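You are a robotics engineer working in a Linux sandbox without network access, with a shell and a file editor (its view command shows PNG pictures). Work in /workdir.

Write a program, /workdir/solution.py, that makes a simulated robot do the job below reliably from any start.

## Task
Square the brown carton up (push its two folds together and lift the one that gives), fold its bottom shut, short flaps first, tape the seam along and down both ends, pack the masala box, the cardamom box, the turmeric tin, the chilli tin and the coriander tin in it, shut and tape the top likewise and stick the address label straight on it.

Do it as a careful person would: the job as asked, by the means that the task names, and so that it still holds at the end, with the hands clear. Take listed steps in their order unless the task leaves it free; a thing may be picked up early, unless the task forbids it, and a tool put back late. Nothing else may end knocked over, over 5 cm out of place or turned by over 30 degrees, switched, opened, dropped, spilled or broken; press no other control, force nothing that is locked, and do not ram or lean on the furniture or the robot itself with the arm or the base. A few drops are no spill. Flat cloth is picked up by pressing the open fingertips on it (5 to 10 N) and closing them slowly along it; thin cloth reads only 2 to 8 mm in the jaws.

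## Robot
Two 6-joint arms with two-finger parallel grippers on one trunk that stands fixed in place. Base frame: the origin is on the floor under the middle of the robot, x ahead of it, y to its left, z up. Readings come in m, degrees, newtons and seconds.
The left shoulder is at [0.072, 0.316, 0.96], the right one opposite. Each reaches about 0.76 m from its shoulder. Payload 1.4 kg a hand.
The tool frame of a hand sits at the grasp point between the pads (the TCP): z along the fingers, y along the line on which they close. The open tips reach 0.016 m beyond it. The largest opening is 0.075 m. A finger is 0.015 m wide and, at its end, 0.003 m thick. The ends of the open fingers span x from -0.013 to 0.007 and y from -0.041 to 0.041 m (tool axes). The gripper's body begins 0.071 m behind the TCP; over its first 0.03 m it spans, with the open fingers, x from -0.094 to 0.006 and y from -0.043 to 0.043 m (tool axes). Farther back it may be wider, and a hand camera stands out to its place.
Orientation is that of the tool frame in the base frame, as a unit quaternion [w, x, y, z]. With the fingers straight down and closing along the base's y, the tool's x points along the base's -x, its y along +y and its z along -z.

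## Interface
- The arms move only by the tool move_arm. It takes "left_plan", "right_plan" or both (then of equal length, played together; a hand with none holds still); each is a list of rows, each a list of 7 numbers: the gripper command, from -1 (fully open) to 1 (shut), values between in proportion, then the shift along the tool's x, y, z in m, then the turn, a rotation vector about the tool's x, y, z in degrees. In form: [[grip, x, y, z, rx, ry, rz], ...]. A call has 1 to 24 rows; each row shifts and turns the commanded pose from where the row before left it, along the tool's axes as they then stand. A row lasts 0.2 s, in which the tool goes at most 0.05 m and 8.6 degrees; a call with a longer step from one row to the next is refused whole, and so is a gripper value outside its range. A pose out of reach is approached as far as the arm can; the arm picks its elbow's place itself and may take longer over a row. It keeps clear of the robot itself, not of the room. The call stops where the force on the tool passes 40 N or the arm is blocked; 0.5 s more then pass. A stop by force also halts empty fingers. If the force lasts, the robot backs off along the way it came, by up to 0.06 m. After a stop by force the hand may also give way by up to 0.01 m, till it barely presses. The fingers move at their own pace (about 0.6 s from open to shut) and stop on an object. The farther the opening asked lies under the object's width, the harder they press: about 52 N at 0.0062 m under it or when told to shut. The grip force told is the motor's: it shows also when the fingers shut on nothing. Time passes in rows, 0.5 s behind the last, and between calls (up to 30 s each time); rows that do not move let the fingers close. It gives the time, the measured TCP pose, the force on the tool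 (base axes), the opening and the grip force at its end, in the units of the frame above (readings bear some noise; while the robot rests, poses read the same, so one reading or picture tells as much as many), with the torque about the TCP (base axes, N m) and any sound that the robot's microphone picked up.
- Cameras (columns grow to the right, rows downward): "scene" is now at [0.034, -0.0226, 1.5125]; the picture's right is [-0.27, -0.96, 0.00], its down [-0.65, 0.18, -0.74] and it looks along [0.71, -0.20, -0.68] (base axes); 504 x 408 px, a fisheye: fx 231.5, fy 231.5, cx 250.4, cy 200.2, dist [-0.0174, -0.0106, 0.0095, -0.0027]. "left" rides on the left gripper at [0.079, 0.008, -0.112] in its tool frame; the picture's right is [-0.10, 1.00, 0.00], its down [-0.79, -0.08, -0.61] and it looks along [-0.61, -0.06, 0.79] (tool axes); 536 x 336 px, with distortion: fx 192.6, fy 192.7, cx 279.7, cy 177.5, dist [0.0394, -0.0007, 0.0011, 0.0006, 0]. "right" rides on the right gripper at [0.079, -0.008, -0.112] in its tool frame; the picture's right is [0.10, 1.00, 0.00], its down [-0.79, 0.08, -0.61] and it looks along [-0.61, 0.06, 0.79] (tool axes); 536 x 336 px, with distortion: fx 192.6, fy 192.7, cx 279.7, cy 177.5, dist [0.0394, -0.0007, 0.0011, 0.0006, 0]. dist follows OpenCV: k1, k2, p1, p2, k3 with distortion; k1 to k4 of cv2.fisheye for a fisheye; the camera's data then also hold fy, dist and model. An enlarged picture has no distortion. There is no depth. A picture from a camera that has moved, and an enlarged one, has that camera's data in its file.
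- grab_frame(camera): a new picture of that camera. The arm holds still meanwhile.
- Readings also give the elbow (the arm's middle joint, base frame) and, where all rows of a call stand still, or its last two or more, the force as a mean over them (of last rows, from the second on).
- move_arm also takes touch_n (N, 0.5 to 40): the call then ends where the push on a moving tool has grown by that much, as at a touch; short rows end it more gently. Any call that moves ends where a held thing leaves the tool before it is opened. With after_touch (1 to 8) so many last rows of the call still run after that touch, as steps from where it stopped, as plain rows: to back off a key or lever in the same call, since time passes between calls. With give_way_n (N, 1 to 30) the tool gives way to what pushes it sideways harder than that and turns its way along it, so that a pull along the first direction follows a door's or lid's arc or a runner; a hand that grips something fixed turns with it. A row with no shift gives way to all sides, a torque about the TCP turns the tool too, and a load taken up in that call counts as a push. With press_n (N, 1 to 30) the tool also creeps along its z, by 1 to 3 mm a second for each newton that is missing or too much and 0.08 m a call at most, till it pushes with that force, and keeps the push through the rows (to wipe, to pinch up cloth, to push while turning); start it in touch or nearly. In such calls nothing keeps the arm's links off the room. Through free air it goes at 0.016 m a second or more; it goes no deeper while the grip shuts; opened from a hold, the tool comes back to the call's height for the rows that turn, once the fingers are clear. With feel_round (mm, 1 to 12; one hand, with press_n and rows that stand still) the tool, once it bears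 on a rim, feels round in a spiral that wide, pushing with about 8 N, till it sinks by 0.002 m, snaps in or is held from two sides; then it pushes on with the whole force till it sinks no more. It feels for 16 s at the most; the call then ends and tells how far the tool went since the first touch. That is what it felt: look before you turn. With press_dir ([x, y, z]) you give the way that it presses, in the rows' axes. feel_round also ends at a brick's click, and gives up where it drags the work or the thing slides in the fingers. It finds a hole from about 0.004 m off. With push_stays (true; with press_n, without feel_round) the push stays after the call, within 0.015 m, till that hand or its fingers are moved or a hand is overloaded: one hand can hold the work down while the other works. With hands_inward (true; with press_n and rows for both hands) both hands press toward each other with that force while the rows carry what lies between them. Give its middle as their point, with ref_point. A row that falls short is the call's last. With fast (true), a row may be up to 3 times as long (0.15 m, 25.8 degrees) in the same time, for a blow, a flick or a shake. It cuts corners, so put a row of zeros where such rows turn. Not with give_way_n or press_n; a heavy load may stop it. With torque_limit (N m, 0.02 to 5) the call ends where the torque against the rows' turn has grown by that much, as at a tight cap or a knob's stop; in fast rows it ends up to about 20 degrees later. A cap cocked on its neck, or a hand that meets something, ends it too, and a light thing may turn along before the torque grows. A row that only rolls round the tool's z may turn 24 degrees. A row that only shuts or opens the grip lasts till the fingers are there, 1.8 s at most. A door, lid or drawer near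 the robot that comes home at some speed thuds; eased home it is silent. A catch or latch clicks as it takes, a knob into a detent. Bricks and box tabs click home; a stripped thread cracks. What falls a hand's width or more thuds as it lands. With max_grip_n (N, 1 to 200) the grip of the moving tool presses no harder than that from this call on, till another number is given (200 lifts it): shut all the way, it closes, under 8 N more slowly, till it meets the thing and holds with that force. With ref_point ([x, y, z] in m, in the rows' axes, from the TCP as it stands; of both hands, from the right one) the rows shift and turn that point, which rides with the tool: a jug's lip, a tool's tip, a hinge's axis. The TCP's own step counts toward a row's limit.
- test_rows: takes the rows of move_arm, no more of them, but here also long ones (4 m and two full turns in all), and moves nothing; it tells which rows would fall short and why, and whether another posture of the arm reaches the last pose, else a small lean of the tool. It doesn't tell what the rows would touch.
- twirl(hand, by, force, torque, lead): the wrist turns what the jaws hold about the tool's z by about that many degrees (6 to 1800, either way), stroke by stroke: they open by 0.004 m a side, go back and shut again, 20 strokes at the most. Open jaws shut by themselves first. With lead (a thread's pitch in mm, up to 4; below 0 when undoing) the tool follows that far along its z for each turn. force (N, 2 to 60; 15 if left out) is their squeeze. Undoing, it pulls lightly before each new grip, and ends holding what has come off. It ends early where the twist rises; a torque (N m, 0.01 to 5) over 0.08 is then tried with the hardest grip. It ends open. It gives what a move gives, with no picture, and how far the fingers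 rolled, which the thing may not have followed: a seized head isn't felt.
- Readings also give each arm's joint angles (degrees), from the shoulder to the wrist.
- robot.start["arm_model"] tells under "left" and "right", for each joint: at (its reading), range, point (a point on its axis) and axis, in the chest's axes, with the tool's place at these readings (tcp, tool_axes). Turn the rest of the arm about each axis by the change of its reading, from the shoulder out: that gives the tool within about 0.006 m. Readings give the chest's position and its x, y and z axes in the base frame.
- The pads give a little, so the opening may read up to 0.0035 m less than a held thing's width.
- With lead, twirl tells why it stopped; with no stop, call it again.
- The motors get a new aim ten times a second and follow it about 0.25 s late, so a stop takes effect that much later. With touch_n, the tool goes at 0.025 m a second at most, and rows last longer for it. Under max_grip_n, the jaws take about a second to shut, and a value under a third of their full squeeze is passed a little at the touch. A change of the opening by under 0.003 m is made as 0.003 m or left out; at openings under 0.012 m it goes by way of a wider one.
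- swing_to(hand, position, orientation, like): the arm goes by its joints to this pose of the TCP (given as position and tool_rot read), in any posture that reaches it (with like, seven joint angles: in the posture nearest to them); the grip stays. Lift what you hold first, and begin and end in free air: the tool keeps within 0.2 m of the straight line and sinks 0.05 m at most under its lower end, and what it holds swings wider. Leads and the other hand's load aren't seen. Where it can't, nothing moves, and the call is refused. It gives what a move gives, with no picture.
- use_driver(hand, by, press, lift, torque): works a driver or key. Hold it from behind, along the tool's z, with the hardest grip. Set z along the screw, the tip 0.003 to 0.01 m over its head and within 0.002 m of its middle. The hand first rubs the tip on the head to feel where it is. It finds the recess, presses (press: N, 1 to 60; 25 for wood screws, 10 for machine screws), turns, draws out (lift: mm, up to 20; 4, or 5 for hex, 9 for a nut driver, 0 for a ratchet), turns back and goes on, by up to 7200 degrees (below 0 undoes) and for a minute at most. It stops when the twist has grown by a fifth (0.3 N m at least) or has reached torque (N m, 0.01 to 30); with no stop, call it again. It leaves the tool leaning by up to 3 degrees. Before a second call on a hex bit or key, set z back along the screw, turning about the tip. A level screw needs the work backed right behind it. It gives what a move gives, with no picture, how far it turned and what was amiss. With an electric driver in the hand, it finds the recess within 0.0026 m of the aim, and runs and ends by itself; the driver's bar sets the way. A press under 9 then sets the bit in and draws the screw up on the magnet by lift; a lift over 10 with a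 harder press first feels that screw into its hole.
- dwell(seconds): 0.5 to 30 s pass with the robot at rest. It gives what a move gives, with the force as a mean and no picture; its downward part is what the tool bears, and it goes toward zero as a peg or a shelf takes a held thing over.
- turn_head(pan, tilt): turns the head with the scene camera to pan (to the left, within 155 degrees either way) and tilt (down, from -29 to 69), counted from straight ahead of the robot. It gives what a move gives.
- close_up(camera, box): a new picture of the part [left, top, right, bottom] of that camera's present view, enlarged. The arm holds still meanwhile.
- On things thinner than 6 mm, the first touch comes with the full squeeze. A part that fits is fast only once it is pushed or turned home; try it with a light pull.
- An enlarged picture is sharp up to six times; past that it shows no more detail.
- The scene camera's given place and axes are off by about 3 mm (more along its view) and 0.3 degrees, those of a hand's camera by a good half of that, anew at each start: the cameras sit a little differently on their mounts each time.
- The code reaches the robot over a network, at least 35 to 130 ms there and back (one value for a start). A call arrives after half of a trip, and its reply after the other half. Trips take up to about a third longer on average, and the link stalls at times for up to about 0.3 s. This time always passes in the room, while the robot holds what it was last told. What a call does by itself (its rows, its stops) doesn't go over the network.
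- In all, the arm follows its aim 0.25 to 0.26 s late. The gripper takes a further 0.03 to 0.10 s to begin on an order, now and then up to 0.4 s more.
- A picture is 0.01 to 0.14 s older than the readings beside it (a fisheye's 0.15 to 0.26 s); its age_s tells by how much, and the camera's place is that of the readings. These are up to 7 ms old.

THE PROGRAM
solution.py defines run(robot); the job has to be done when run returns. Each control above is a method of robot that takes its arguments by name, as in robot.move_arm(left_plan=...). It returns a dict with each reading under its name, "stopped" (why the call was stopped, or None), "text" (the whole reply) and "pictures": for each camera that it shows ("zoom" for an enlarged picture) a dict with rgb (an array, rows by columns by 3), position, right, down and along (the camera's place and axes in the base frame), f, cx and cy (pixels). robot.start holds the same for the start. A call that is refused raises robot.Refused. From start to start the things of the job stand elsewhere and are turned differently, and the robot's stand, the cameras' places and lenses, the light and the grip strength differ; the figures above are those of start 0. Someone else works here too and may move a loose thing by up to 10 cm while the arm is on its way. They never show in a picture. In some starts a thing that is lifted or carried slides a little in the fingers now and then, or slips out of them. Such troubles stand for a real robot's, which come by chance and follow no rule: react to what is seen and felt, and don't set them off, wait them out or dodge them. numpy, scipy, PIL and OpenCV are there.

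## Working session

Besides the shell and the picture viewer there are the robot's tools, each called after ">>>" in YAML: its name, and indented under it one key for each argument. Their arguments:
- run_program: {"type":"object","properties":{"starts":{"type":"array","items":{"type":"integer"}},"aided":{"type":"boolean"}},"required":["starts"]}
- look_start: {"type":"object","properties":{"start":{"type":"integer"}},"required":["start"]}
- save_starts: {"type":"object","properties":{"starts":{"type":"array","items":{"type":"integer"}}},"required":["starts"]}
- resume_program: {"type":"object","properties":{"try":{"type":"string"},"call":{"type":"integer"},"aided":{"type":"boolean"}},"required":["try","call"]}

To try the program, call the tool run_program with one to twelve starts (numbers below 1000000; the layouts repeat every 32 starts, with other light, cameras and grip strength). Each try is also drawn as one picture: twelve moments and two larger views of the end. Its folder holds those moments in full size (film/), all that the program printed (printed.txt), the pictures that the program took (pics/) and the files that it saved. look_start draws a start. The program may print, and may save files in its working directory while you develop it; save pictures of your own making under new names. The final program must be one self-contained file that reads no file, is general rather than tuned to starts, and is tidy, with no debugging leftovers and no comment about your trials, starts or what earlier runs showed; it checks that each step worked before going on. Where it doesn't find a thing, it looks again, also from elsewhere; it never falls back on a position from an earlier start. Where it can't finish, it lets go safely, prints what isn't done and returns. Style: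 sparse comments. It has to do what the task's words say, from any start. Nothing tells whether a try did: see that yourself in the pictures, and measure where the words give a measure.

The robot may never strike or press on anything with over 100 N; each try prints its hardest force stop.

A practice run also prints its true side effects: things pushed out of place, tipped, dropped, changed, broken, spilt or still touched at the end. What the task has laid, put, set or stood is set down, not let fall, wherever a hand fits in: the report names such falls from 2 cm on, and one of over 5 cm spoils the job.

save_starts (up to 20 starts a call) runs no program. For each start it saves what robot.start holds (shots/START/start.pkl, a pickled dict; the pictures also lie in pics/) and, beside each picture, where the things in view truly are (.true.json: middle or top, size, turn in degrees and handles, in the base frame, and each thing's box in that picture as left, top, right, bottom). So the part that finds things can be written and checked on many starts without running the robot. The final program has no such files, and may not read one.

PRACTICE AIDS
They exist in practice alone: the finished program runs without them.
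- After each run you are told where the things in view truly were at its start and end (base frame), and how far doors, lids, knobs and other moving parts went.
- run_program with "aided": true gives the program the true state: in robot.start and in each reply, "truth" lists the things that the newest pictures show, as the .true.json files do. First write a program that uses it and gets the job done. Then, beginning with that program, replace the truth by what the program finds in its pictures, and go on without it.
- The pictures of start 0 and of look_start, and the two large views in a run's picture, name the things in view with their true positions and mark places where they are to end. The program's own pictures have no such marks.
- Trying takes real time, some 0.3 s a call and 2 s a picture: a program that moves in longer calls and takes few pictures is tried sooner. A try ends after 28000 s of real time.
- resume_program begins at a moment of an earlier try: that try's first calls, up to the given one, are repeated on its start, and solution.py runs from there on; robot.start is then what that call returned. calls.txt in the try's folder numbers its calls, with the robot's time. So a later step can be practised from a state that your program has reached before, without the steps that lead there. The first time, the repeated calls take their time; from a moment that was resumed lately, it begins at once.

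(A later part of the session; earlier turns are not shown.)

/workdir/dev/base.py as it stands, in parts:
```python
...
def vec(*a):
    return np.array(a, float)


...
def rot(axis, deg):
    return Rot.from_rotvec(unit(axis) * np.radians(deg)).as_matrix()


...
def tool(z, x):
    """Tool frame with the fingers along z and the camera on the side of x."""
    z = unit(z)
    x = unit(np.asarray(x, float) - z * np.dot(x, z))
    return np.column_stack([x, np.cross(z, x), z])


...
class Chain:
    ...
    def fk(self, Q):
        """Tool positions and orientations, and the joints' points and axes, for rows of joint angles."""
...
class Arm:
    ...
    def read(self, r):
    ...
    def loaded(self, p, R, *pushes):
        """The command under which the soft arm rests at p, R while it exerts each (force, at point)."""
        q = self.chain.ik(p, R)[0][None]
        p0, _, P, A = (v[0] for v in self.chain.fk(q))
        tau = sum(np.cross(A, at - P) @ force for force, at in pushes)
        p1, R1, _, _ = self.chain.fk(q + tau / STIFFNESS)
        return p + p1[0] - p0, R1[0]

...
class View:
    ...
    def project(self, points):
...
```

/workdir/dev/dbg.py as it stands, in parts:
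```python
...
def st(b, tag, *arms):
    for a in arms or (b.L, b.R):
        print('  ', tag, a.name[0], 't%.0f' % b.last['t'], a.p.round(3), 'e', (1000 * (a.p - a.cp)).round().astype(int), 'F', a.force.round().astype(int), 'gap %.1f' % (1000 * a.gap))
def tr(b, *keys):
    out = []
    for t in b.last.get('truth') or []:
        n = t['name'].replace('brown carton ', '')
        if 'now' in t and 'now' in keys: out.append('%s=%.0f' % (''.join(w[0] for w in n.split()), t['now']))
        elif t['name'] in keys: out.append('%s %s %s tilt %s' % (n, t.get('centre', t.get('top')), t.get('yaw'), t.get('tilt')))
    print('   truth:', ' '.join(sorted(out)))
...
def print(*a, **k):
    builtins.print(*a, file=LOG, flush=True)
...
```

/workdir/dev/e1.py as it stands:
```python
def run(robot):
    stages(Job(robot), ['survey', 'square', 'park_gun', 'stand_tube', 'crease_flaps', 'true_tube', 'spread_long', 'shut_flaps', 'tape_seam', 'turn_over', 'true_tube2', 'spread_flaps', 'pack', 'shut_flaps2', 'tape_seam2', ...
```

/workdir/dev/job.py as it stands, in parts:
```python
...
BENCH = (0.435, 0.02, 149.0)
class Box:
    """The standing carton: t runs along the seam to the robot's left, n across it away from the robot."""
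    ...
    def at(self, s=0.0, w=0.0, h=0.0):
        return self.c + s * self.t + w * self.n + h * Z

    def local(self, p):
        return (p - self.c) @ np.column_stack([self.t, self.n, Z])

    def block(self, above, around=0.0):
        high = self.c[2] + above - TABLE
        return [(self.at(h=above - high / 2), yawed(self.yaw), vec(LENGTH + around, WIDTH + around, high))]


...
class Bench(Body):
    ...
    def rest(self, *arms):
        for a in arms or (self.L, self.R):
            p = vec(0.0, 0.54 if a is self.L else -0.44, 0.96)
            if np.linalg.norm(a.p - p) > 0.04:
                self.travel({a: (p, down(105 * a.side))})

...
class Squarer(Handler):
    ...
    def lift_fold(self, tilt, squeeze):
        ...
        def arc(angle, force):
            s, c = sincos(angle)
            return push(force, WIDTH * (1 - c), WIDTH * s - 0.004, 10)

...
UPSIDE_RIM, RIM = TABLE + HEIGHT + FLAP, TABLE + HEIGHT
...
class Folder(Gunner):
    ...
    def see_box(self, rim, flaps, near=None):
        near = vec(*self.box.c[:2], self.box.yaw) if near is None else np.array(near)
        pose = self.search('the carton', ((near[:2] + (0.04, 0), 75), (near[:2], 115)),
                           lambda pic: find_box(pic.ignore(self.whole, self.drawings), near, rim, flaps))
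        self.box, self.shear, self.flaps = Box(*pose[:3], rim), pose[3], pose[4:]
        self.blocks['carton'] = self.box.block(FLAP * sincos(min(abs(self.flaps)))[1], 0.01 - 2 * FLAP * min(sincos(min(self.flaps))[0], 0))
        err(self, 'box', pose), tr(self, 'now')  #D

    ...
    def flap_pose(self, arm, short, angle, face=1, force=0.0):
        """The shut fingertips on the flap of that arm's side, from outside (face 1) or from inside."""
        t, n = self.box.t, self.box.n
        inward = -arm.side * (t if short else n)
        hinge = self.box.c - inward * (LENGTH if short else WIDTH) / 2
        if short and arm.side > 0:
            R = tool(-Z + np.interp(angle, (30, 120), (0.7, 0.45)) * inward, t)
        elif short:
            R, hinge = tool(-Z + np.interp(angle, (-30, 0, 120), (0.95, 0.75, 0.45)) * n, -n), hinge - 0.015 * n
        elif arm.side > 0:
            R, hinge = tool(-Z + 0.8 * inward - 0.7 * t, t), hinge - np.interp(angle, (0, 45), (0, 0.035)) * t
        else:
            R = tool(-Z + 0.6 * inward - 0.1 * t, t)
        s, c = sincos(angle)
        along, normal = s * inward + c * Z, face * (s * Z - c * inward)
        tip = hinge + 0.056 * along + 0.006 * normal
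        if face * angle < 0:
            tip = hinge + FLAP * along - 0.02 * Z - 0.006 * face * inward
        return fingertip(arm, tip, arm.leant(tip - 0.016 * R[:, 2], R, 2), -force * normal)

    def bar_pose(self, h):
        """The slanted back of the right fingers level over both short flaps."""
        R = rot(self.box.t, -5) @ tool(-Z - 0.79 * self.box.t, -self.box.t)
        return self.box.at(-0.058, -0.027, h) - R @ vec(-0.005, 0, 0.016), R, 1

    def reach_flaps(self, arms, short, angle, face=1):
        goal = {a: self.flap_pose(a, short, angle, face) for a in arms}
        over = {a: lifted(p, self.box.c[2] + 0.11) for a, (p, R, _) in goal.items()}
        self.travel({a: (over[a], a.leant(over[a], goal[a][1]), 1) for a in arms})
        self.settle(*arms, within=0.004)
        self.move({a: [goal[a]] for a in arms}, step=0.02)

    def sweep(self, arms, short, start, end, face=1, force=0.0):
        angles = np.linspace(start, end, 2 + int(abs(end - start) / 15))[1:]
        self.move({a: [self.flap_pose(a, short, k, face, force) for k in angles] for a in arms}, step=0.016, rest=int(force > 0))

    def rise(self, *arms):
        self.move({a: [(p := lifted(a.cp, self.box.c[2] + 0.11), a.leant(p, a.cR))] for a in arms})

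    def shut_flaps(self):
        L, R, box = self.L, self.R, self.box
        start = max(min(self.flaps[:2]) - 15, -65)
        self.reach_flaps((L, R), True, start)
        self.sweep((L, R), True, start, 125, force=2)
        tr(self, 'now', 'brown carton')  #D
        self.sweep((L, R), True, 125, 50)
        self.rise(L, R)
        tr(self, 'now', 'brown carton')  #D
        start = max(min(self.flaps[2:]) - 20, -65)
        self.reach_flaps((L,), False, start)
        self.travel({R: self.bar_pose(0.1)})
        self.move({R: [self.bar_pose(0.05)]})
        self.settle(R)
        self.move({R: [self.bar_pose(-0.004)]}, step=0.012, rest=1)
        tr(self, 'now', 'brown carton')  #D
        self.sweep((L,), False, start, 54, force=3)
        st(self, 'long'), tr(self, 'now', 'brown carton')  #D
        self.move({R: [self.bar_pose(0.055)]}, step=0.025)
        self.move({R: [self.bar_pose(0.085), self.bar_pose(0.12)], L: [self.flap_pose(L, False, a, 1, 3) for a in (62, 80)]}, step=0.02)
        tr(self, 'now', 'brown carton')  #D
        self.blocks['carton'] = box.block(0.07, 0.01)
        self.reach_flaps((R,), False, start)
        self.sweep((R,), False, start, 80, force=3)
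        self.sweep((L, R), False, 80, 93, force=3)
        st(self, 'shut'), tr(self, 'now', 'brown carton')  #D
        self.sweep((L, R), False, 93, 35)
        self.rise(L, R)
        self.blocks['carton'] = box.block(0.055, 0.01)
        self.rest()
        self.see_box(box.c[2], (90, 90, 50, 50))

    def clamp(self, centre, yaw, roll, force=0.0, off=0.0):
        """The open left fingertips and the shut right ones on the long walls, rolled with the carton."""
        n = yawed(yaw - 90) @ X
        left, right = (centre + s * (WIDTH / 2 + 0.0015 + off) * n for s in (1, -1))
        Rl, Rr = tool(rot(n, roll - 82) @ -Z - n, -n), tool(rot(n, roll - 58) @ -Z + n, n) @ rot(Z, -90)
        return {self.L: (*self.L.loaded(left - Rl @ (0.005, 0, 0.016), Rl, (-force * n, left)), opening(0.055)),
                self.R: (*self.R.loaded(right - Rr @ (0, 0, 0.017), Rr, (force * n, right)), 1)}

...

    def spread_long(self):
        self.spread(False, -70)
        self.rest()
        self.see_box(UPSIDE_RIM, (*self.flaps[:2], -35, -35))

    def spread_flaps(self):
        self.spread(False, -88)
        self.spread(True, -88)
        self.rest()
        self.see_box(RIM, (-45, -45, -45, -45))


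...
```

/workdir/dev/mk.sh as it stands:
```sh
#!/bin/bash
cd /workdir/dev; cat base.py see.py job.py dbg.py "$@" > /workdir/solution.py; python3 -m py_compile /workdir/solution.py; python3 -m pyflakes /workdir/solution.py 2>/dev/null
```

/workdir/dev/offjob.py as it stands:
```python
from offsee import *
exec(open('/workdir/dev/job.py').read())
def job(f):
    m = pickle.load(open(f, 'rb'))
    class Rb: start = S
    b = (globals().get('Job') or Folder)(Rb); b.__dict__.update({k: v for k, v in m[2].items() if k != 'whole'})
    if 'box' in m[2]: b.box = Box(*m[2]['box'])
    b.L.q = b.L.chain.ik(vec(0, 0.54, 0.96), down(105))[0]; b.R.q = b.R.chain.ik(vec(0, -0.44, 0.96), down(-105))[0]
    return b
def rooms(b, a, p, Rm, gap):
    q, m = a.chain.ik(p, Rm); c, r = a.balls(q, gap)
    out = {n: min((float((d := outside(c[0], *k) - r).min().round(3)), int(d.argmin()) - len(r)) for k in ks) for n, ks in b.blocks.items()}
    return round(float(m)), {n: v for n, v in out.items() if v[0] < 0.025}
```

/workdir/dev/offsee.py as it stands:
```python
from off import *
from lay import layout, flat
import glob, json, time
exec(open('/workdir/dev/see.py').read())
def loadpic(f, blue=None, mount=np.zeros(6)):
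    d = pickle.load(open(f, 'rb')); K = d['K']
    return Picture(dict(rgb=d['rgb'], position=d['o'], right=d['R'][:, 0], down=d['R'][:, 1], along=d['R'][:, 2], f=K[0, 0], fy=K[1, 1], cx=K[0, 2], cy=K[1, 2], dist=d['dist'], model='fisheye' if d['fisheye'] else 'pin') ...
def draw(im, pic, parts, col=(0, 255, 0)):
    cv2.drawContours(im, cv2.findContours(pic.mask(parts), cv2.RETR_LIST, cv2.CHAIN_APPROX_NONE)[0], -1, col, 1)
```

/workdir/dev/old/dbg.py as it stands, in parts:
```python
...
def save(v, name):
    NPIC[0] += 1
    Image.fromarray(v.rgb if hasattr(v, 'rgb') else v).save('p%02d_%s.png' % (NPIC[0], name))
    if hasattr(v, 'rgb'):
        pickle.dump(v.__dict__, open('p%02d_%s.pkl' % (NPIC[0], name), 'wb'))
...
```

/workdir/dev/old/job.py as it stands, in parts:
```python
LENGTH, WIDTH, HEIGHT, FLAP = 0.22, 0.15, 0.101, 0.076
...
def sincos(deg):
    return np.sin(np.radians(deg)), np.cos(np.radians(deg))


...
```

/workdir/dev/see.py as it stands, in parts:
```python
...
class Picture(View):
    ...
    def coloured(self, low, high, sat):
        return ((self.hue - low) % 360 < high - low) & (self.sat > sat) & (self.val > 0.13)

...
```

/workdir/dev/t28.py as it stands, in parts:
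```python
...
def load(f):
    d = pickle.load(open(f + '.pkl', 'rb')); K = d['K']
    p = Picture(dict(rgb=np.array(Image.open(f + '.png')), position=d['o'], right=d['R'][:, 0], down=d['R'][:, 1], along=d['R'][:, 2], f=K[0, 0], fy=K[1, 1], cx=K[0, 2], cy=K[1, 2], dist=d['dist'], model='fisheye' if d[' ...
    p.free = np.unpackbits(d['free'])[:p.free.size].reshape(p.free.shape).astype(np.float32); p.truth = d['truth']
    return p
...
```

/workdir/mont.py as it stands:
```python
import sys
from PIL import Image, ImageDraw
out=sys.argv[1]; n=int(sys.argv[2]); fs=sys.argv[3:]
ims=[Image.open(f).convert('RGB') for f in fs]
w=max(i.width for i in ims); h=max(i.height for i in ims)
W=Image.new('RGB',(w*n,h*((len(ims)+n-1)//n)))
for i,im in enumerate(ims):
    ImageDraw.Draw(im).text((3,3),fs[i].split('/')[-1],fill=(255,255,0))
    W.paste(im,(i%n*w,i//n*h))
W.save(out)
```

>>> resume_program:
  try: "072_start56"
  call: 160
  aided: true

```text
start 56: the program ran to its end; ended at 514 s after 69 calls; force stops 0; side effects: spice carton right bottom is still touched; tape gun is still touched; picture: runs/073_start56/film.png
truly, at the start (base frame, m): masala box middle [0.337, 0.451, 0.758], turned 41.0 degrees; brown carton inside top [0.366, 0.141, 0.818], turned -104.0 degrees; cardamom box middle [0.614, 0.327, 0.758], turned -95.0 degrees; turmeric tin middle [0.431, 0.306, 0.76], turned -154.0 degrees; chilli tin middle [0.251, 0.238, 0.76], turned -153.0 degrees; coriander tin middle [0.609, 0.196, 0.76], turned 167.0 degrees; address label middle [0.268, -0.523, 0.815], turned -61.0 degrees; brown carton back bottom flap middle [0.287, 0.006, 0.751], turned to 0.0 degrees (shut 90.0, open 0.0); brown carton back wall middle [0.373,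 -0.016, 0.751], turned to 178.0 degrees (shut 90.0, open 0.0); brown carton left bottom flap middle [0.336, 0.184, 0.748], turned to 0.0 degrees (shut 90.0, open 0.0); brown carton front bottom flap middle [0.323, 0.151, 0.742], turned to 0.0 degrees (shut 90.0, open 0.0); brown carton back top flap middle [0.459, -0.037, 0.751], turned to 0.0 degrees (shut 90.0, open 0.0); brown carton left wall middle [0.418, 0.164, 0.748], turned to 2.0 degrees (shut 90.0, open 0.0); brown carton front top flap middle [0.496, 0.108, 0.742], turned to 0.0 degrees (shut 90.0, open 0.0); brown carton left top flap middle [0.5, 0.143, 0.748], turned to 0.0 degrees (shut 90.0, open 0.0); red tape gun middle [0.388, -0.331, 0.769], turned 2.0 degrees
truly, at the end (base frame, m): brown carton middle [0.465, 0.014, 0.866], turned 141.0 degrees; masala box middle [0.337, 0.451, 0.758], turned 41.0 degrees; turmeric tin middle [0.431, 0.374, 0.76], turned -144.0 degrees; chilli tin middle [0.261, 0.505, 0.76], turned -57.0 degrees; address label middle [0.268, -0.523, 0.815], turned -61.0 degrees; brown carton right bottom flap middle [0.355, 0.002, 0.918], turned to 82.9 degrees (shut 90.0, open 0.0); brown carton right wall middle [0.327, 0.027, 0.866], turned to 86.5 degrees (shut 90.0, open 0.0); red tape gun middle [0.571, -0.169, 1.073], turned -1.0 degrees; brown carton front bottom flap middle [0.472, 0.023, 0.954], turned to -17.2 degrees (shut 90.0, open 0.0); brown carton back bottom flap middle [0.355, -0.109, 0.954], turned to -17.4 degrees (shut 90.0, open 0.0); brown carton back wall middle [0.362, -0.1, 0.866], turned to 93.5 degrees (shut 90.0, open 0.0); brown carton right top flap middle [0.327, 0.028, 0.781], turned to -0.0 degrees (shut 90.0, open 0.0); brown carton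 left bottom flap middle [0.476, -0.091, 0.933], turned to 58.7 degrees (shut 90.0, open 0.0); brown carton back top flap middle [0.362, -0.099, 0.778], turned to 1.6 degrees (shut 90.0, open 0.0); brown carton left wall middle [0.5, -0.113, 0.866], turned to 86.5 degrees (shut 90.0, open 0.0); brown carton left top flap middle [0.5, -0.114, 0.782], turned to 0.0 degrees (shut 90.0, open 0.0)
truly, parts that move: brown carton back bottom flap turns from 90 (shut) to 0 (open) degrees: 0 at the start, -45.2 to 1.3 on the way, -17.4 at the end; brown carton back wall turns from 90 (shut) to 0 (open) degrees: 178 at the start, 82 to 178 on the way, 93.5 at the end; brown carton left bottom flap turns from 90 (shut) to 0 (open) degrees: 0 at the start, 0 to 114.5 on the way, 58.7 at the end; brown carton front bottom flap turns from 90 (shut) to 0 (open) degrees: 0 at the start, -52.8 to 0.8 on the way, -17.2 at the end; brown carton back top flap turns from 90 (shut) to 0 (open) degrees: 0 at the start, 0 to 1.8 on the way, 1.6 at the end; brown carton left wall turns from 90 (shut) to 0 (open) degrees: 2 at the start, 2 to 98 on the way, 86.5 at the end; brown carton front top flap turns from 90 (shut) to 0 (open) degrees: 0 at the start, -0.8 to 4.1 on the way, -0.1 at the end; brown carton left top flap turns from 90 (shut) to 0 (open) degrees: 0 at the start, 0 to 0 on the way, 0 at the end
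FAILED tape_seam the roller is not to be seen
```

```bash
cd /workdir; ./lg 073
```

```text
#### /workdir/runs/073_start56
resumed after true_tube 0.0006
 spread l t375 [0.499 0.13 0.964] e [ -3 -11 13] F [-6 -1 4] gap 0.0
 spread r t375 [ 0.377 -0.089 0.966] e [ 8 9 13] F [2 2 8] gap 0.0
 truth: bbf=-45 bc [0.474, 0.083, 0.866] 151.0 tilt 90 btf=2 bw=91 fbf=-53 lbf=26 lw=89 rbf=24 rw=89
seen box [ 0.434 0.015 152.075 4.075 20. 27.5 -23.75 -21.25 ] err [ 2. -0.] 0.1 90
 truth: 
== spread_long @174 t=393 cpu=3
 truth: bbf=-20 bc [0.477, 0.081, 0.866] 151.0 tilt 90 bw=92 fbf=-24 lbf=114 lw=88 rbf=122 rtf=0 rw=88
 truth: bbf=-20 bc [0.477, 0.081, 0.866] 151.0 tilt 90 bw=93 fbf=-24 lbf=59 lw=87 rbf=63 rtf=0 rw=87
 truth: bbf=-20 bc [0.479, 0.079, 0.866] 151.0 tilt 90 btf=0 bw=92 fbf=-24 lbf=84 ltf=0 lw=88 rbf=91
 long l t438 [0.474 0.042 0.963] e [1 2 1] F [0 1 3] gap 0.0
 long r t438 [ 0.468 -0.038 0.936] e [ 2 -3 8] F [-1 -1 5] gap 0.0
 truth: bbf=-20 bc [0.468, 0.028, 0.866] 138.0 tilt 90 bw=88 fbf=-12 ftf=1 lbf=84 lw=92 rbf=91 rw=92
 truth: bbf=-20 bc [0.464, 0.019, 0.866] 141.0 tilt 90 bw=92 fbf=-16 ftf=1 lbf=59 lw=88 rbf=63 rw=88
 shut l t456 [0.468 0.03 0.926] e [-1 -1 2] F [-1 0 2] gap 0.0
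 shut r t456 [ 0.412 -0.014 0.93 ] e [-2 1 4] F [ 1 -1 2] gap 0.0
 truth: bbf=-20 bc [0.465, 0.014, 0.866] 141.0 tilt 90 bw=94 fbf=-17 ftf=0 lbf=59 lw=86 rbf=63 rw=86
seen box [ 0.416 -0.044 141.3 0. 90. 90. -16.75 90. ] err [-1. 2.] 0.3 90
 truth: 
== shut_flaps @209 t=473 cpu=5
gun hover (array([2., 2., 1.]), (-0.4))
 gun r t488 [ 0.335 -0.271 0.768] e [-1 0 1] F [-2 -1 2] gap 21.8
 pin l t504 [0.344 0.02 0.93 ] e [ 5 -1 15] F [-4 4 34] gap 59.4
 truth: bbf=-19 bc [0.465, 0.014, 0.866] 141.0 tilt 90 bw=94 fbf=-17 lbf=59 rbf=81 rtf=0 rw=86
seen box [ 0.413 -0.041 140.05 0. 90. 90. 90. 90. ] err [-4. 5.] -0.9 90
 truth: bbf=-19 btf=2 bw=94 fbf=-17 lbf=59 rbf=81 rtf=0 rw=86
roll [-0.155, 0.01, 0.0] [-156. 3. 12.] F [-1. 0. -2.] ('err', array([-2., 3., 2.]), 'true', array([-152., 4., 14.]))
sight [-1. 6. 3.] -0.17 ('err', array([1., 4., 0.]), 'true', array([-149., 5., 12.]))
FAILED tape_seam the roller is not to be seen
 truth: bbf=-17 bc [0.465, 0.014, 0.866] 141.0 tilt 90 bw=94 fbf=-17 ftf=0 lbf=59 rbf=83 rtf=0 rw=86
```

```bash
cd /workdir; cat dev/old/e19.py | head -24 | cut -c1-200; for d in runs/0[34][0-9]_* runs/05[0-4]_*; do if grep -q "bf=\|tf=" $d/printed.txt 2>/dev/null; then echo "$d $(grep -c . $d/printed.txt) $(grep -o '[lrfb][bt]f=[0-9-]*' $d/printed.txt | tail -6 | tr '\n' ' ')"; fi; done
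```

```text
def run(robot):
    b = Body(robot); L, R = b.L, b.R
    c, t, n = vec(0.394, 0.017, 0), rot(Z, 152) @ X, rot(Z, 62) @ X
    g = thing(b, 'red tape gun')
    gc = np.array(g['centre']); G = rot(Z, g['yaw'])
    h = gc + G @ GP
    b.travel({R: (h + 0.1 * Z, G @ GR, -1)}); b.go(R, h + 0.05 * Z, step=0.015); b.settle(R)
    b.go(R, h, step=0.01); b.go(R, grip=1)
    b.go(R, R.cp + 0.12 * Z - 0.03 * Y, step=0.02)
    top = c + 0.919 * Z
    T = Tape(b, top.copy(), t); play = T.play
    RL = tool(-Z - 0.6 * t, t); pl = top + 0.06 * t - 0.014 * RL[:, 2]
    b.travel({R: gpose(top - 0.17 * t - 0.05 * Z - 0.12 * n, t, 0), L: (pl + 0.08 * Z, RL, opening(0.06))}); b.settle(L)
    b.move({L: [L.loaded(pl + 0.004 * Z, RL, (-14 * Z, pl))]}, step=0.01, rest=2); st(b, 'pin', L)
    play((-0.16, -0.05, 0, 0, 0), step=0.015); b.settle(R, pose=T.pose(-0.16, -0.05, 0)); T.side = 0; print('trim', R.trim)
    peek(b, top - 0.1 * t + 0.1 * Z, 70); e = gunerr(b)
    T.top -= e if e is not None else 0
    r = play((-0.124, -0.05, 4, 0, 0)); T.top += (r[0] + 0.124) * t
    r = play((-0.124, -0.02, 3, -1, 0), (-0.124, 0.02, 2.2, -1, 8))
    r = play((-0.1, 0.012, 0.3, 6, 12)); T.top += (r[2] - 0.012) * Z
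    r = play((-0.05, 0.012, 1, 6, 15))
    b.go(L, L.cp + 0.06 * Z + 0.02 * t, step=0.01); L.resync()
    z = unit(-Z - 1.4 * n - 0.4 * t); RL = tool(z, -Z); pl = c + 0.919 * Z + 0.06 * n - 0.014 * z
    b.move({L: [(L.cp + 0.1 * n,)]}); b.travel({L: (pl + 0.03 * Z + 0.03 * n, RL, opening(0.04))}); b.go(L, pl + 0.02 * Z); b.settle(L)
runs/030_start28 11 btf=2 fbf=90 ftf=-1 lbf=91 ltf=-0 rbf=92 
runs/031_start28 19 bbf=90 btf=-2 fbf=45 ftf=3 lbf=91 ltf=-0 
runs/032_start28 21 rtf=-0 bbf=90 fbf=90 lbf=91 rbf=92 rtf=-0 
runs/033_start28 23 rbf=92 bbf=90 fbf=90 lbf=91 ltf=-0 rbf=92 
runs/035_start28 27 rbf=92 bbf=90 btf=0 fbf=90 lbf=91 rbf=92 
runs/036_start28 11 rbf=92 bbf=90 fbf=90 lbf=91 ltf=-0 rbf=92 
runs/038_start28 33 rbf=92 bbf=90 btf=1 fbf=90 lbf=91 rbf=92 
runs/039_start28 20 bbf=90 btf=-1 fbf=90 ftf=1 lbf=90 rbf=91 
runs/040_start28 15 bbf=90 btf=1 fbf=90 ftf=1 lbf=91 rbf=92 
runs/041_start28 16 bbf=90 btf=1 fbf=90 ftf=1 lbf=91 rbf=92 
runs/046_start28 14 bbf=90 btf=1 fbf=90 ftf=1 ltf=0 rtf=1 
runs/047_start28 21 bbf=90 btf=1 ftf=0 lbf=90 ltf=0 rtf=1 
runs/048_start28 22 bbf=90 btf=1 ftf=0 ltf=-3 rbf=90 rtf=1 
runs/049_start28 38 rbf=90 rtf=-30 btf=-29 ftf=-24 rbf=90 rtf=-30 
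runs/050_start28 23 rtf=87 btf=4 fbf=90 ftf=-24 ltf=66 rtf=87 
runs/051_start28 43 rtf=90 btf=47 fbf=90 ftf=46 ltf=89 rtf=89 
runs/052_start28 18 ftf=-25 rtf=-49 btf=-29 fbf=90 ftf=-25 rtf=-49 
runs/053_start28 18 rbf=90 rtf=89 btf=47 ftf=46 rbf=90 rtf=89 
runs/054_start28 27 btf=90 fbf=90 ftf=90 lbf=90 ltf=90 rtf=90 
```

```bash
cd /workdir; for r in 028 029 030 031 050; do echo "## $r"; cut -c1-150 runs/${r}_*/printed.txt | grep truth | head -12; done; sed -n '/^def run/,$p' runs/030_start28/solution.py | cut -c1-180; cat dev/old/flaplib.py | head -0
```

```text
## 028
   truth: bbf=-5; brown carton [0.285, 0.013, 0.866] yaw -89.0 tilt 90; bw=92; fbf=-1; lbf=91; ltf=-0; lw=88; rbf=92; rw=88
   truth: bbf=-4; brown carton [0.358, -0.045, 0.866] yaw -28.0 tilt 90; btf=1; bw=93; fbf=-1; lbf=91; lw=87; rbf=92
   truth: bbf=14; brown carton [0.355, -0.051, 0.866] yaw -28.0 tilt 90; bw=93; fbf=14; ftf=0; lbf=91; lw=87; rbf=92; rw=87
   truth: bbf=59; brown carton [0.356, -0.05, 0.866] yaw -28.0 tilt 90; bw=93; fbf=57; ftf=-1; lbf=91; lw=87; rbf=92; rw=87
   truth: bbf=84; brown carton [0.355, -0.051, 0.866] yaw -28.0 tilt 90; bw=93; fbf=89; ftf=0; lbf=91; lw=87; rbf=92; rw=87
   truth: bbf=90; brown carton [0.356, -0.05, 0.866] yaw -28.0 tilt 90; btf=2; bw=93; fbf=90; lbf=91; lw=87; rbf=92; rw=87
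   truth: bbf=48; brown carton [0.356, -0.051, 0.866] yaw -28.0 tilt 90; bw=93; fbf=50; ftf=-0; lbf=91; lw=87; rbf=92; rw=87
## 029
   truth: bbf=48; brown carton [0.356, -0.051, 0.866] yaw -28.0 tilt 90; bw=93; fbf=50; ftf=-0; lbf=91; lw=87; rbf=92; rw=87
## 030
   truth: bbf=90; brown carton [0.356, -0.05, 0.866] yaw -28.0 tilt 90; btf=2; bw=93; fbf=90; ftf=-1; lbf=91; ltf=-0; lw=87; rbf=92
## 031
   truth: bbf=90; brown carton [0.355, -0.059, 0.866] yaw -28.0 tilt 90; btf=-2; bw=93; fbf=51; lbf=91; ltf=-0; lw=87; rbf=92
   truth: bbf=90; brown carton [0.355, -0.059, 0.866] yaw -28.0 tilt 90; btf=-2; bw=93; fbf=51; lbf=91; ltf=-0; lw=87; rbf=92
   truth: bbf=90; brown carton [0.355, -0.059, 0.866] yaw -28.0 tilt 90; btf=-2; bw=93; fbf=45; ftf=3; lbf=91; ltf=-0; lw=87
## 050
   truth: brown carton [0.416, -0.029, 0.792] yaw 152.0 tilt 90; btf=-29; bw=93; ftf=-24; rbf=90; rtf=-30; rw=87
   truth: brown carton [0.416, -0.028, 0.792] yaw 152.0 tilt 90; bw=93; ftf=-24; lbf=90; ltf=128; lw=87; rbf=90; rtf=116; rw=87
   truth: brown carton [0.416, -0.028, 0.792] yaw 152.0 tilt 90; btf=-29; bw=93; ftf=-24; lbf=90; ltf=66; lw=87; rtf=60; rw=87
   truth: bbf=90; brown carton [0.416, -0.028, 0.792] yaw 152.0 tilt 90; btf=-29; bw=93; ftf=-24; lbf=90; ltf=66; lw=87; rtf=60
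   truth: brown carton [0.41, -0.026, 0.792] yaw 150.0 tilt 90; btf=-29; bw=93; fbf=90; ftf=-24; lbf=90; ltf=90; lw=87; rtf=90
   truth: brown carton [0.41, -0.026, 0.792] yaw 150.0 tilt 90; btf=28; bw=93; fbf=90; ftf=-24; lbf=90; ltf=90; lw=87; rtf=90
   truth: bbf=90; brown carton [0.401, -0.046, 0.792] yaw 151.0 tilt 90; btf=7; bw=93; ftf=-24; ltf=66; lw=87; rtf=88; rw=87
   truth: bbf=90; brown carton [0.39, -0.072, 0.792] yaw 153.0 tilt 90; btf=6; bw=93; ftf=-24; ltf=66; lw=87; rbf=90; rtf=87; rw=87
   truth: bbf=90; brown carton [0.39, -0.073, 0.792] yaw 153.0 tilt 90; btf=4; bw=93; fbf=90; ftf=-24; ltf=66; lw=87; rtf=87; rw=87
   truth: bbf=90; brown carton [0.389, -0.081, 0.792] yaw 154.0 tilt 90; btf=4; bw=93; fbf=90; ftf=-24; ltf=69; lw=87; rtf=87
   truth: brown carton [0.389, -0.081, 0.792] yaw 154.0 tilt 90; btf=4; bw=93; fbf=90; ftf=-24; ltf=66; lw=87; rtf=87; rw=87
def run(robot):
    b = Body(robot); L, R = b.L, b.R
    c, t, n = vec(0.394, 0.016, 0), rot(Z, 152) @ X, rot(Z, 62) @ X
    g = thing(b, 'red tape gun'); print(g)
    gc = np.array(g['centre']); G = rot(Z, g['yaw'])
    h = gc + G @ GP
    b.travel({R: (h + 0.1 * Z, G @ GR, -1)}); b.go(R, h + 0.05 * Z, step=0.015); b.settle(R); st(b, 'over', R); save(b.frame('right'), 'right')
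    b.go(R, h, step=0.01); st(b, 'at', R); b.go(R, grip=1); st(b, 'regrasp', R); gunerr(b)
    b.go(R, R.cp + 0.12 * Z - 0.03 * Y, step=0.02); gunerr(b)
    top = c + 0.919 * Z
    r0 = top - 0.17 * t - 0.05 * Z
    b.travel({R: gpose(r0 - 0.12 * n, t, -10)}); b.go(R, *gpose(r0, t, -10), step=0.015, rest=2); st(b, 'up', R); b.settle(R); st(b, 'up', R); gunerr(b)
    RL = tool(-Z - 0.6 * t, t); pl = top + 0.06 * t - 0.014 * RL[:, 2]
    b.travel({L: (pl + 0.08 * Z, RL, opening(0.06))}); b.settle(L)
    b.move({L: [L.loaded(pl, RL, -14 * Z)]}, step=0.01, rest=2); st(b, 'pin', L)
    peek(b, top - 0.05 * t + 0.05 * Z, 90); save(b.frame('left'), 'left'); save(b.frame('right'), 'right')
```

```bash
cd /workdir; for r in 024 025 026 027; do echo "## $r"; cut -c1-150 runs/${r}_*/printed.txt | grep truth | head -12; done; for r in 026 027; do sed -n '/^def run/,$p' runs/${r}_start28/solution.py | cut -c1-200 | head -24; done
```

```text
## 024
   truth: bbf=-2; brown carton [0.27, 0.025, 0.872] yaw -91.0 tilt 90; btf=0; bw=95; fbf=1; lbf=-0; lw=85; rbf=-0; rw=85
   truth: bbf=-4; brown carton [0.27, 0.022, 0.866] yaw -90.0 tilt 90; bw=95; fbf=1; lbf=0; lw=85; rbf=-0; rtf=-0; rw=85
   truth: bbf=-4; brown carton [0.268, 0.017, 0.866] yaw -90.0 tilt 90; bw=95; fbf=1; lbf=23; ltf=-0; lw=85; rbf=22; rw=85
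   truth: bbf=-4; brown carton [0.273, 0.016, 0.866] yaw -89.0 tilt 90; fbf=1; lbf=8; ltf=-0; lw=85; rbf=8; rtf=-0; rw=85
   truth: bbf=-5; brown carton [0.271, 0.015, 0.866] yaw -89.0 tilt 90; bw=93; fbf=-3; lbf=80; ltf=-0; lw=87; rbf=79; rw=87
   truth: bbf=-5; brown carton [0.276, 0.015, 0.866] yaw -89.0 tilt 90; fbf=-1; lbf=41; ltf=-0; lw=87; rbf=40; rtf=-0; rw=87
   truth: brown carton [0.275, 0.015, 0.866] yaw -89.0 tilt 90; bw=93; fbf=-2; lbf=133; ltf=-0; lw=87; rbf=133; rtf=-0; rw=87
   truth: bbf=-5; brown carton [0.278, 0.015, 0.866] yaw -89.0 tilt 90; fbf=-2; lbf=71; ltf=-0; lw=87; rbf=71; rtf=-0; rw=87
## 025
   truth: bbf=-5; brown carton [0.278, 0.015, 0.866] yaw -89.0 tilt 90; bw=93; fbf=-2; lbf=71; ltf=-0; lw=87; rbf=71; rw=87
   truth: bbf=-4; brown carton [0.361, -0.046, 0.866] yaw -28.0 tilt 90; btf=1; bw=93; fbf=-1; lbf=71; lw=87; rbf=71
   truth: bbf=8; brown carton [0.36, -0.05, 0.866] yaw -30.0 tilt 90; bw=90; fbf=8; ftf=0; lbf=71; lw=90; rbf=71; rw=90
   truth: bbf=8; brown carton [0.36, -0.051, 0.866] yaw -30.0 tilt 90; bw=90; fbf=8; ftf=1; lbf=71; lw=90; rbf=71; rw=90
   truth: bbf=8; brown carton [0.359, -0.053, 0.866] yaw -30.0 tilt 90; bw=90; fbf=3; ftf=2; lbf=71; lw=90; rbf=71; rw=90
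   truth: bbf=2; brown carton [0.36, -0.051, 0.866] yaw -29.0 tilt 90; btf=1; bw=91; fbf=2; ftf=0; lbf=71; lw=89; rbf=71
   truth: bbf=2; brown carton [0.36, -0.051, 0.866] yaw -29.0 tilt 90; btf=1; bw=91; fbf=2; ftf=0; lbf=71; lw=89; rbf=71
   truth: bbf=2; brown carton [0.36, -0.05, 0.866] yaw -29.0 tilt 90; btf=2; bw=91; fbf=2; ftf=-1; lbf=71; lw=89; rbf=71
## 026
   truth: bbf=-5; brown carton [0.278, 0.015, 0.866] yaw -89.0 tilt 90; fbf=-2; lbf=71; ltf=-0; lw=87; rbf=71; rtf=-0; rw=87
   truth: bbf=-5; brown carton [0.278, 0.015, 0.866] yaw -89.0 tilt 90; bw=93; fbf=-2; lbf=103; lw=87; rbf=108; rtf=-0; rw=87
## 027
   truth: bbf=-5; brown carton [0.278, 0.015, 0.866] yaw -89.0 tilt 90; fbf=-2; lbf=71; ltf=-0; lw=87; rbf=71; rtf=-0; rw=87
   truth: bbf=-5; brown carton [0.278, 0.015, 0.866] yaw -89.0 tilt 90; bw=93; fbf=-2; lbf=120; lw=87; rbf=124; rtf=-0; rw=87
   truth: bbf=-5; brown carton [0.278, 0.015, 0.866] yaw -89.0 tilt 90; bw=93; fbf=-2; lbf=71; lw=87; rbf=71; rtf=-0; rw=87
   truth: bbf=-5; brown carton [0.278, 0.015, 0.866] yaw -89.0 tilt 90; bw=93; fbf=-2; lbf=121; lw=87; rbf=124; rtf=-0; rw=87
   truth: bbf=-5; brown carton [0.278, 0.015, 0.866] yaw -89.0 tilt 90; bw=93; fbf=-2; lbf=71; lw=87; rbf=71; rtf=-0; rw=87
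   truth: bbf=-5; brown carton [0.278, 0.015, 0.866] yaw -89.0 tilt 90; bw=93; fbf=-2; lbf=120; lw=87; rbf=124; rtf=-0; rw=87
   truth: bbf=-5; brown carton [0.278, 0.014, 0.866] yaw -89.0 tilt 90; bw=93; fbf=-2; lbf=71; lw=87; rbf=71; rtf=-0; rw=87
   truth: brown carton [0.278, 0.015, 0.866] yaw -89.0 tilt 90; bw=93; fbf=-2; lbf=147; ltf=-0; lw=87; rbf=150; rtf=-0; rw=87
   truth: bbf=-5; brown carton [0.278, 0.015, 0.866] yaw -89.0 tilt 90; bw=93; fbf=-2; lbf=80; lw=87; rbf=82; rtf=-0; rw=87
   truth: brown carton [0.279, 0.015, 0.866] yaw -89.0 tilt 90; bw=92; fbf=-2; lbf=158; ltf=-0; lw=88; rbf=160; rtf=-0; rw=88
   truth: bbf=-5; brown carton [0.281, 0.014, 0.866] yaw -89.0 tilt 90; bw=93; fbf=-2; lbf=98; lw=87; rbf=98; rtf=-0; rw=87
   truth: brown carton [0.288, 0.011, 0.866] yaw -89.0 tilt 90; bw=91; fbf=-2; lbf=154; ltf=-0; lw=89; rbf=157; rtf=-0; rw=89
def run(robot):
    b = Body(robot); L, R = b.L, b.R
    peek(b, (0.35, 0.0, 0.9))
    def hinge(name):
        t = thing(b, 'brown carton %s bottom flap' % name); return np.array(t['pivot'])
    hr, hl = hinge('right'), hinge('left')
    u = unit(hl - hr); w = np.cross(u, Z)
    def tip(arm, a, r=0.056):
        h, d = (hl, -u) if arm is L else (hr, u)
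        Rt = rot(w, -np.interp(a, (90, 160), (12, -5)) * arm.side) @ rot(Y, -8) @ down(np.degrees(np.arctan2(w[1], w[0])))
        a = np.radians(a)
        return h + r * (np.sin(a) * d + np.cos(a) * Z) + 0.008 * (np.sin(a) * Z - np.cos(a) * d) - 0.014 * Rt[:, 2] - 0.02 * w, Rt, 1
    b.move({k: [tip(k, a) for a in (0, 20, 40)] for k in (L, R)}, step=0.015)
    for top, wait in ((120, 20), (155, 0), (170, 0), (185, 0)):
        if b.move({k: [tip(k, a) for a in np.linspace(50, top, top // 12)] for k in (L, R)}, step=0.015, rest=2): break
        st(b, top)
        if wait: b.take(robot.dwell(seconds=wait)); st(b, top)
        peek(b, (0.35, 0.0, 0.9))
        b.move({k: [tip(k, a) for a in np.linspace(top, 40, 6)] for k in (L, R)}, step=0.015); peek(b, (0.35, 0.0, 0.9))
    b.take(robot.dwell(seconds=30)); peek(b, (0.35, 0.0, 0.9))
def run(robot):
    b = Body(robot); L, R = b.L, b.R
    peek(b, (0.35, 0.0, 0.9))
    def hinge(name):
        t = thing(b, 'brown carton %s bottom flap' % name); return np.array(t['pivot'])
    hr, hl = hinge('right'), hinge('left')
    u = unit(hl - hr); w = np.cross(u, Z)
    def tip(arm, a, r=0.056):
        h, d = (hl, -u) if arm is L else (hr, u)
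        Rt = tool(-Z + d * np.tan(np.radians(np.interp(a, (0, 100, 150), (40, 35, 17)))), -d)
        a = np.radians(a)
        return h + r * (np.sin(a) * d + np.cos(a) * Z) + 0.008 * (np.sin(a) * Z - np.cos(a) * d) - 0.014 * Rt[:, 2], Rt, 1
    b.move({k: [tip(k, a) for a in (-20, 20, 40)] for k in (L, R)}, step=0.015)
    for top, wait in ((125, 30), (125, 0), (125, 0), (155, 0), (170, 0), (185, 0)):
        if b.move({k: [tip(k, a) for a in np.linspace(50, top, top // 12)] for k in (L, R)}, step=0.015, rest=3): break
        st(b, top)
        if wait: b.take(robot.dwell(seconds=wait)); st(b, top)
        peek(b, (0.35, 0.0, 0.9))
        b.move({k: [tip(k, a) for a in np.linspace(top, 40, 6)] for k in (L, R)}, step=0.015); peek(b, (0.35, 0.0, 0.9))
    b.take(robot.dwell(seconds=30)); peek(b, (0.35, 0.0, 0.9))
```

```bash
cd /workdir/dev; python3 - <<'EOF'
s = open('job.py').read()
s = s.replace('''    def bar_pose(self, h):
        """The slanted back of the right fingers level over both short flaps."""
        R = rot(self.box.t, -5) @ tool(-Z - 0.79 * self.box.t, -self.box.t)
        return self.box.at(-0.058, -0.027, h) - R @ vec(-0.005, 0, 0.016), R, 1
''', '''    def bar_pose(self, h, force=0.0):
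        """The slanted back of the right fingers level over both short flaps."""
        R = rot(self.box.t, -5) @ tool(-Z - 0.79 * self.box.t, -self.box.t)
        return *self.R.loaded(self.box.at(-0.058, -0.027, h) - R @ vec(-0.005, 0, 0.016), R, (-force * Z, self.box.at(-0.03, -0.027))), 1
''')
open('job.py','w').write(s)
EOF
cat > t29.py <<'EOF'
from offjob import *
b = job(glob.glob('/workdir/runs/070_start56/mark_136*')[0]); L, R = b.L, b.R
b.box = Box(*BENCH, UPSIDE_RIM)
p, Q, _ = b.bar_pose(0)
for k in ((-0.005, 0, 0.016), (-0.094, 0, -0.055), (-0.094, 0, -0.071), (-0.094, 0, -0.1), (0.08, 0, -0.125)): print(k, b.box.local(p + Q @ vec(*k)))
EOF
python3 t29.py
```

```text
(-0.005, 0, 0.016) [-0.058 -0.027  0.   ]
(-0.094, 0, -0.055) [ 0.056 -0.027  0.001]
(-0.094, 0, -0.071) [ 0.066 -0.028  0.013]
(-0.094, 0, -0.1) [ 0.084 -0.03   0.036]
(0.08, 0, -0.125) [-0.037 -0.041  0.163]
```

View /workdir/runs/073_start56/film.png

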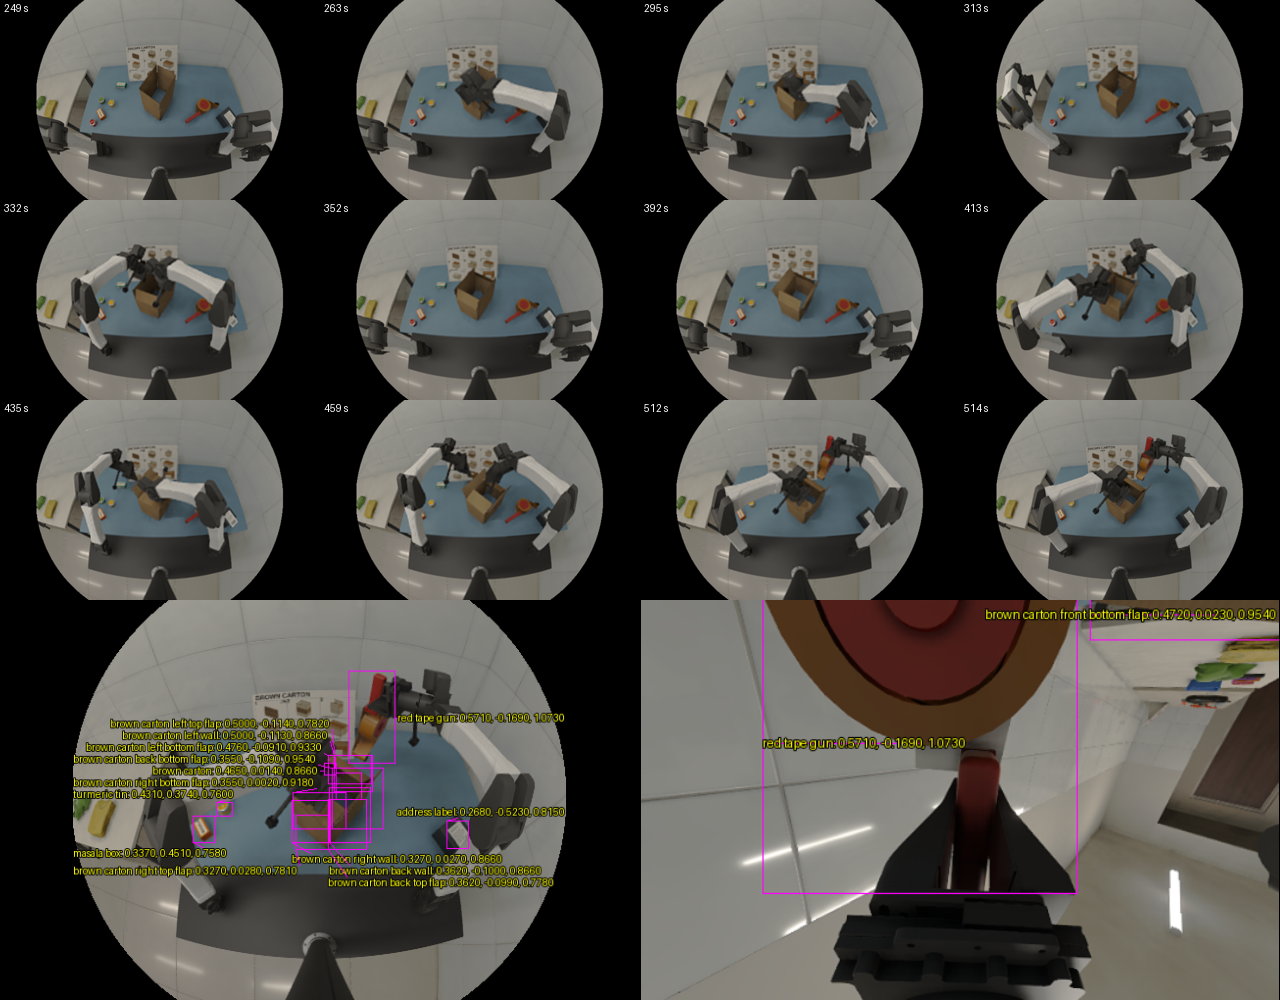

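```bash
cd /workdir/dev; python3 - <<'EOF'
s = open('job.py').read()
s = s.replace('''    def bar_pose(self, h, force=0.0):''', '''    def bar_pose(self, h):''')
s = s.replace('''        return *self.R.loaded(self.box.at(-0.058, -0.027, h) - R @ vec(-0.005, 0, 0.016), R, (-force * Z, self.box.at(-0.03, -0.027))), 1
''', '''        return self.box.at(-0.058, -0.027, h) - R @ vec(-0.005, 0, 0.016), R, 1
''')
old = s[s.index("        hinge = self.box.c - inward * (LENGTH if short"):s.index("        s, c = sincos(angle)\n        along, normal")]
new = '''        hinge = self.box.c - (inward * LENGTH / 2 + 0.012 * n if short else inward * WIDTH / 2 + np.interp(angle, (0, 45), (0, 0.035)) * t)
        if short and arm.side > 0:
            R = tool(-Z + np.interp(angle, (30, 120, 155), (0.7, 0.45, 0.3)) * inward, t)
        elif short:
            R = tool(-Z + np.interp(angle, (-30, 0, 120), (0.95, 0.75, 0.45)) * n, -n)
        else:
            R = tool(-Z + (0.8 * inward - 0.7 * t if arm.side > 0 else 0.6 * inward - 0.1 * t), t)
'''
s = s.replace(old, new)
old = s[s.index("    def shut_flaps(self):"):s.index("        start = max(min(self.flaps[2:]) - 20, -65)")]
new = '''    def fold_short(self, angle, force):
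        arms, start = (self.L, self.R), max(min(self.flaps[:2]) - 15, -65)
        self.reach_flaps(arms, True, start)
        self.sweep(arms, True, start, angle, force=force)
        st(self, 'short'), tr(self, 'now', 'brown carton'), print([self.box.local(a.tip) for a in arms])  #D
        self.sweep(arms, True, angle, 50)
        self.rise(*arms)
        tr(self, 'now', 'brown carton')  #D

    def press_long(self, start):
        """Presses both long flaps home and lets them spring back."""
        arms = (self.L, self.R)
        self.sweep(arms, False, start, 93, force=3)
        st(self, 'shut'), tr(self, 'now', 'brown carton')  #D
        self.sweep(arms, False, 93, 35)
        self.rise(*arms)
        self.blocks['carton'] = self.box.block(0.055, 0.01)
        self.rest()
        self.see_box(self.box.c[2], (90, 90, 50, 50))

    def shut_bottom(self):
        """The short flaps are bent so far in that they spring back level; else they would jam the long ones."""
        arms = (self.L, self.R)
        self.fold_short(168, 3)
        self.rest()
        self.see_box(UPSIDE_RIM, (90, 90, 0, 0))
        self.reach_flaps(arms, False, -20)
        self.sweep(arms, False, -20, 45, force=2.5)
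        st(self, 'long'), tr(self, 'now', 'brown carton'), print([self.box.local(a.tip) for a in arms])  #D
        self.press_long(45)

    def shut_top(self):
        """The goods stop the short flaps, so the right hand holds them down while the far flap goes over them."""
        L, R, box = self.L, self.R, self.box
        self.fold_short(125, 2)
'''
s = s.replace(old, new)
old = s[s.index("        self.sweep((L, R), False, 80, 93, force=3)"):s.index("    def clamp(self")]
s = s.replace(old, "        self.press_long(80)\n\n")
old = s[s.index("    def spread_long(self):"):s.index("    def spread_flaps(self):")]
s = s.replace(old, "")
open('job.py','w').write(s)
EOF
sed -i "s/'spread_long', 'shut_flaps'/'shut_bottom'/; s/shut_flaps2/shut_top/" e1.py; ./mk.sh e1.py
cat > t30.py <<'EOF'
from t28 import *
f = glob.glob('/workdir/runs/073_start56/p*_sight_roller.png')[0]; p = load(f[:-4])
sat = np.dstack([(np.clip((p.sat - 0.3) / 0.6, 0, 1) * 255 * p.coloured(15, 55, 0)).astype(np.uint8)] * 3)
Image.fromarray(np.hstack([p.rgb, sat, (p.rgb * (0.3 + 0.7 * p.free[..., None])).astype(np.uint8)])).save('/tmp/a.png')
EOF
python3 t30.py
```

```text
(no output)
```

View /tmp/a.png

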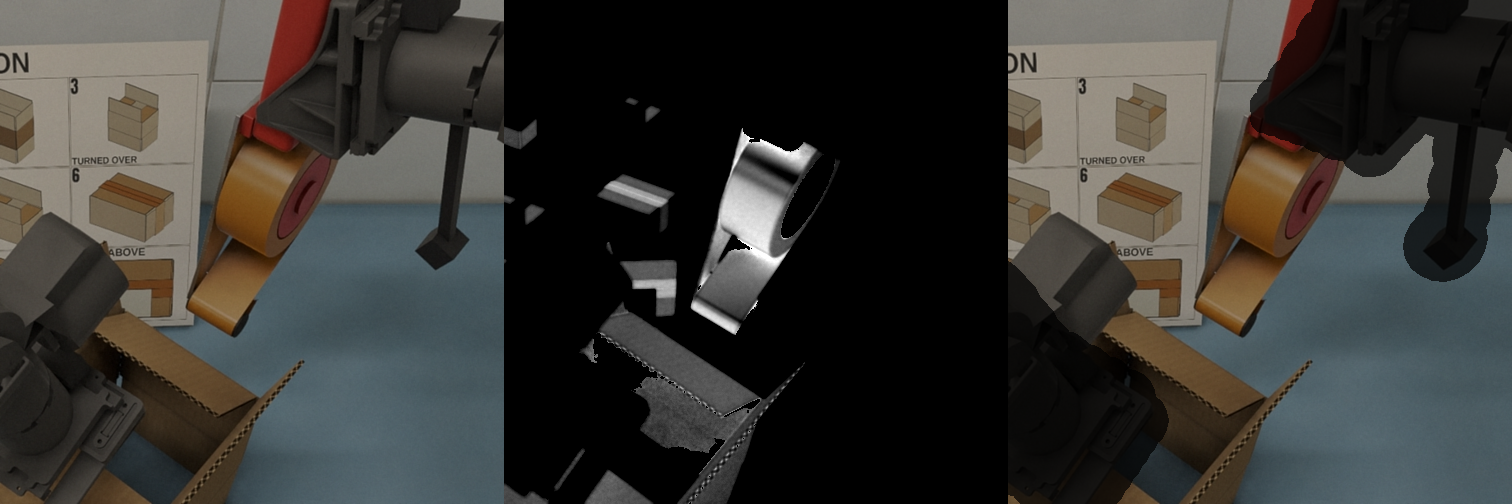

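```bash
cd /workdir/dev; cat > t30.py <<'EOF'
from t28 import *
f = glob.glob('/workdir/runs/073_start56/p*_sight_roller.png')[0]; p = load(f[:-4]); d = pickle.load(open(f[:-4] + '.pkl', 'rb'))
im = p.rgb.copy()
for a, q in zip((L, R), d['q']):
    tp, Q, P, A = (v[0] for v in a.chain.fk(q[None]))
    w = tp + Q @ vec(-0.044, 0, -0.185)
    print(np.degrees(q), P[3], P[4], P[5], w, A[4], (P[4] - tp) @ Q, (P[3] - tp) @ Q, A[4] @ Q)
    for k in (-0.05, 0, 0.05):
        c = w + k * A[4]; u = p.project(c); r = 0.035 * p.K[0, 0] / ((c - p.o) @ p.R[:, 2])
        cv2.circle(im, tuple(int(v) for v in u), int(r), (255 * (k < 0), 255 * (k == 0), 255 * (k > 0)), 1)
Image.fromarray(im).save('/tmp/a.png')
EOF
python3 t30.py; python3 ../mont.py /tmp/b.png 2 /tmp/a.png ../start0/pics/000_scene.png
```

```text
[45.5 16.2 98.3 41.3 93.9  6.3] [0.299 0.057 1.167] [0.346 0.009 1.115] [0.332 0.026 1.067] [0.314 0.039 1.116] [ 0.639 -0.651  0.41 ] [-0.083 -0.004 -0.166] [-0.045  0.005 -0.24 ] [-0.994 -0.11   0.   ]
[  4.   13.4  87.4   9.7  46.1 -15.1] [ 0.392 -0.277  1.23 ] [ 0.475 -0.271  1.241] [ 0.483 -0.246  1.195] [ 0.45  -0.286  1.209] [-0.349 -0.024 -0.937] [-0.082 -0.01  -0.166] [-0.057  0.05  -0.22 ] [ 0.965  0.261 -0.   ]
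```

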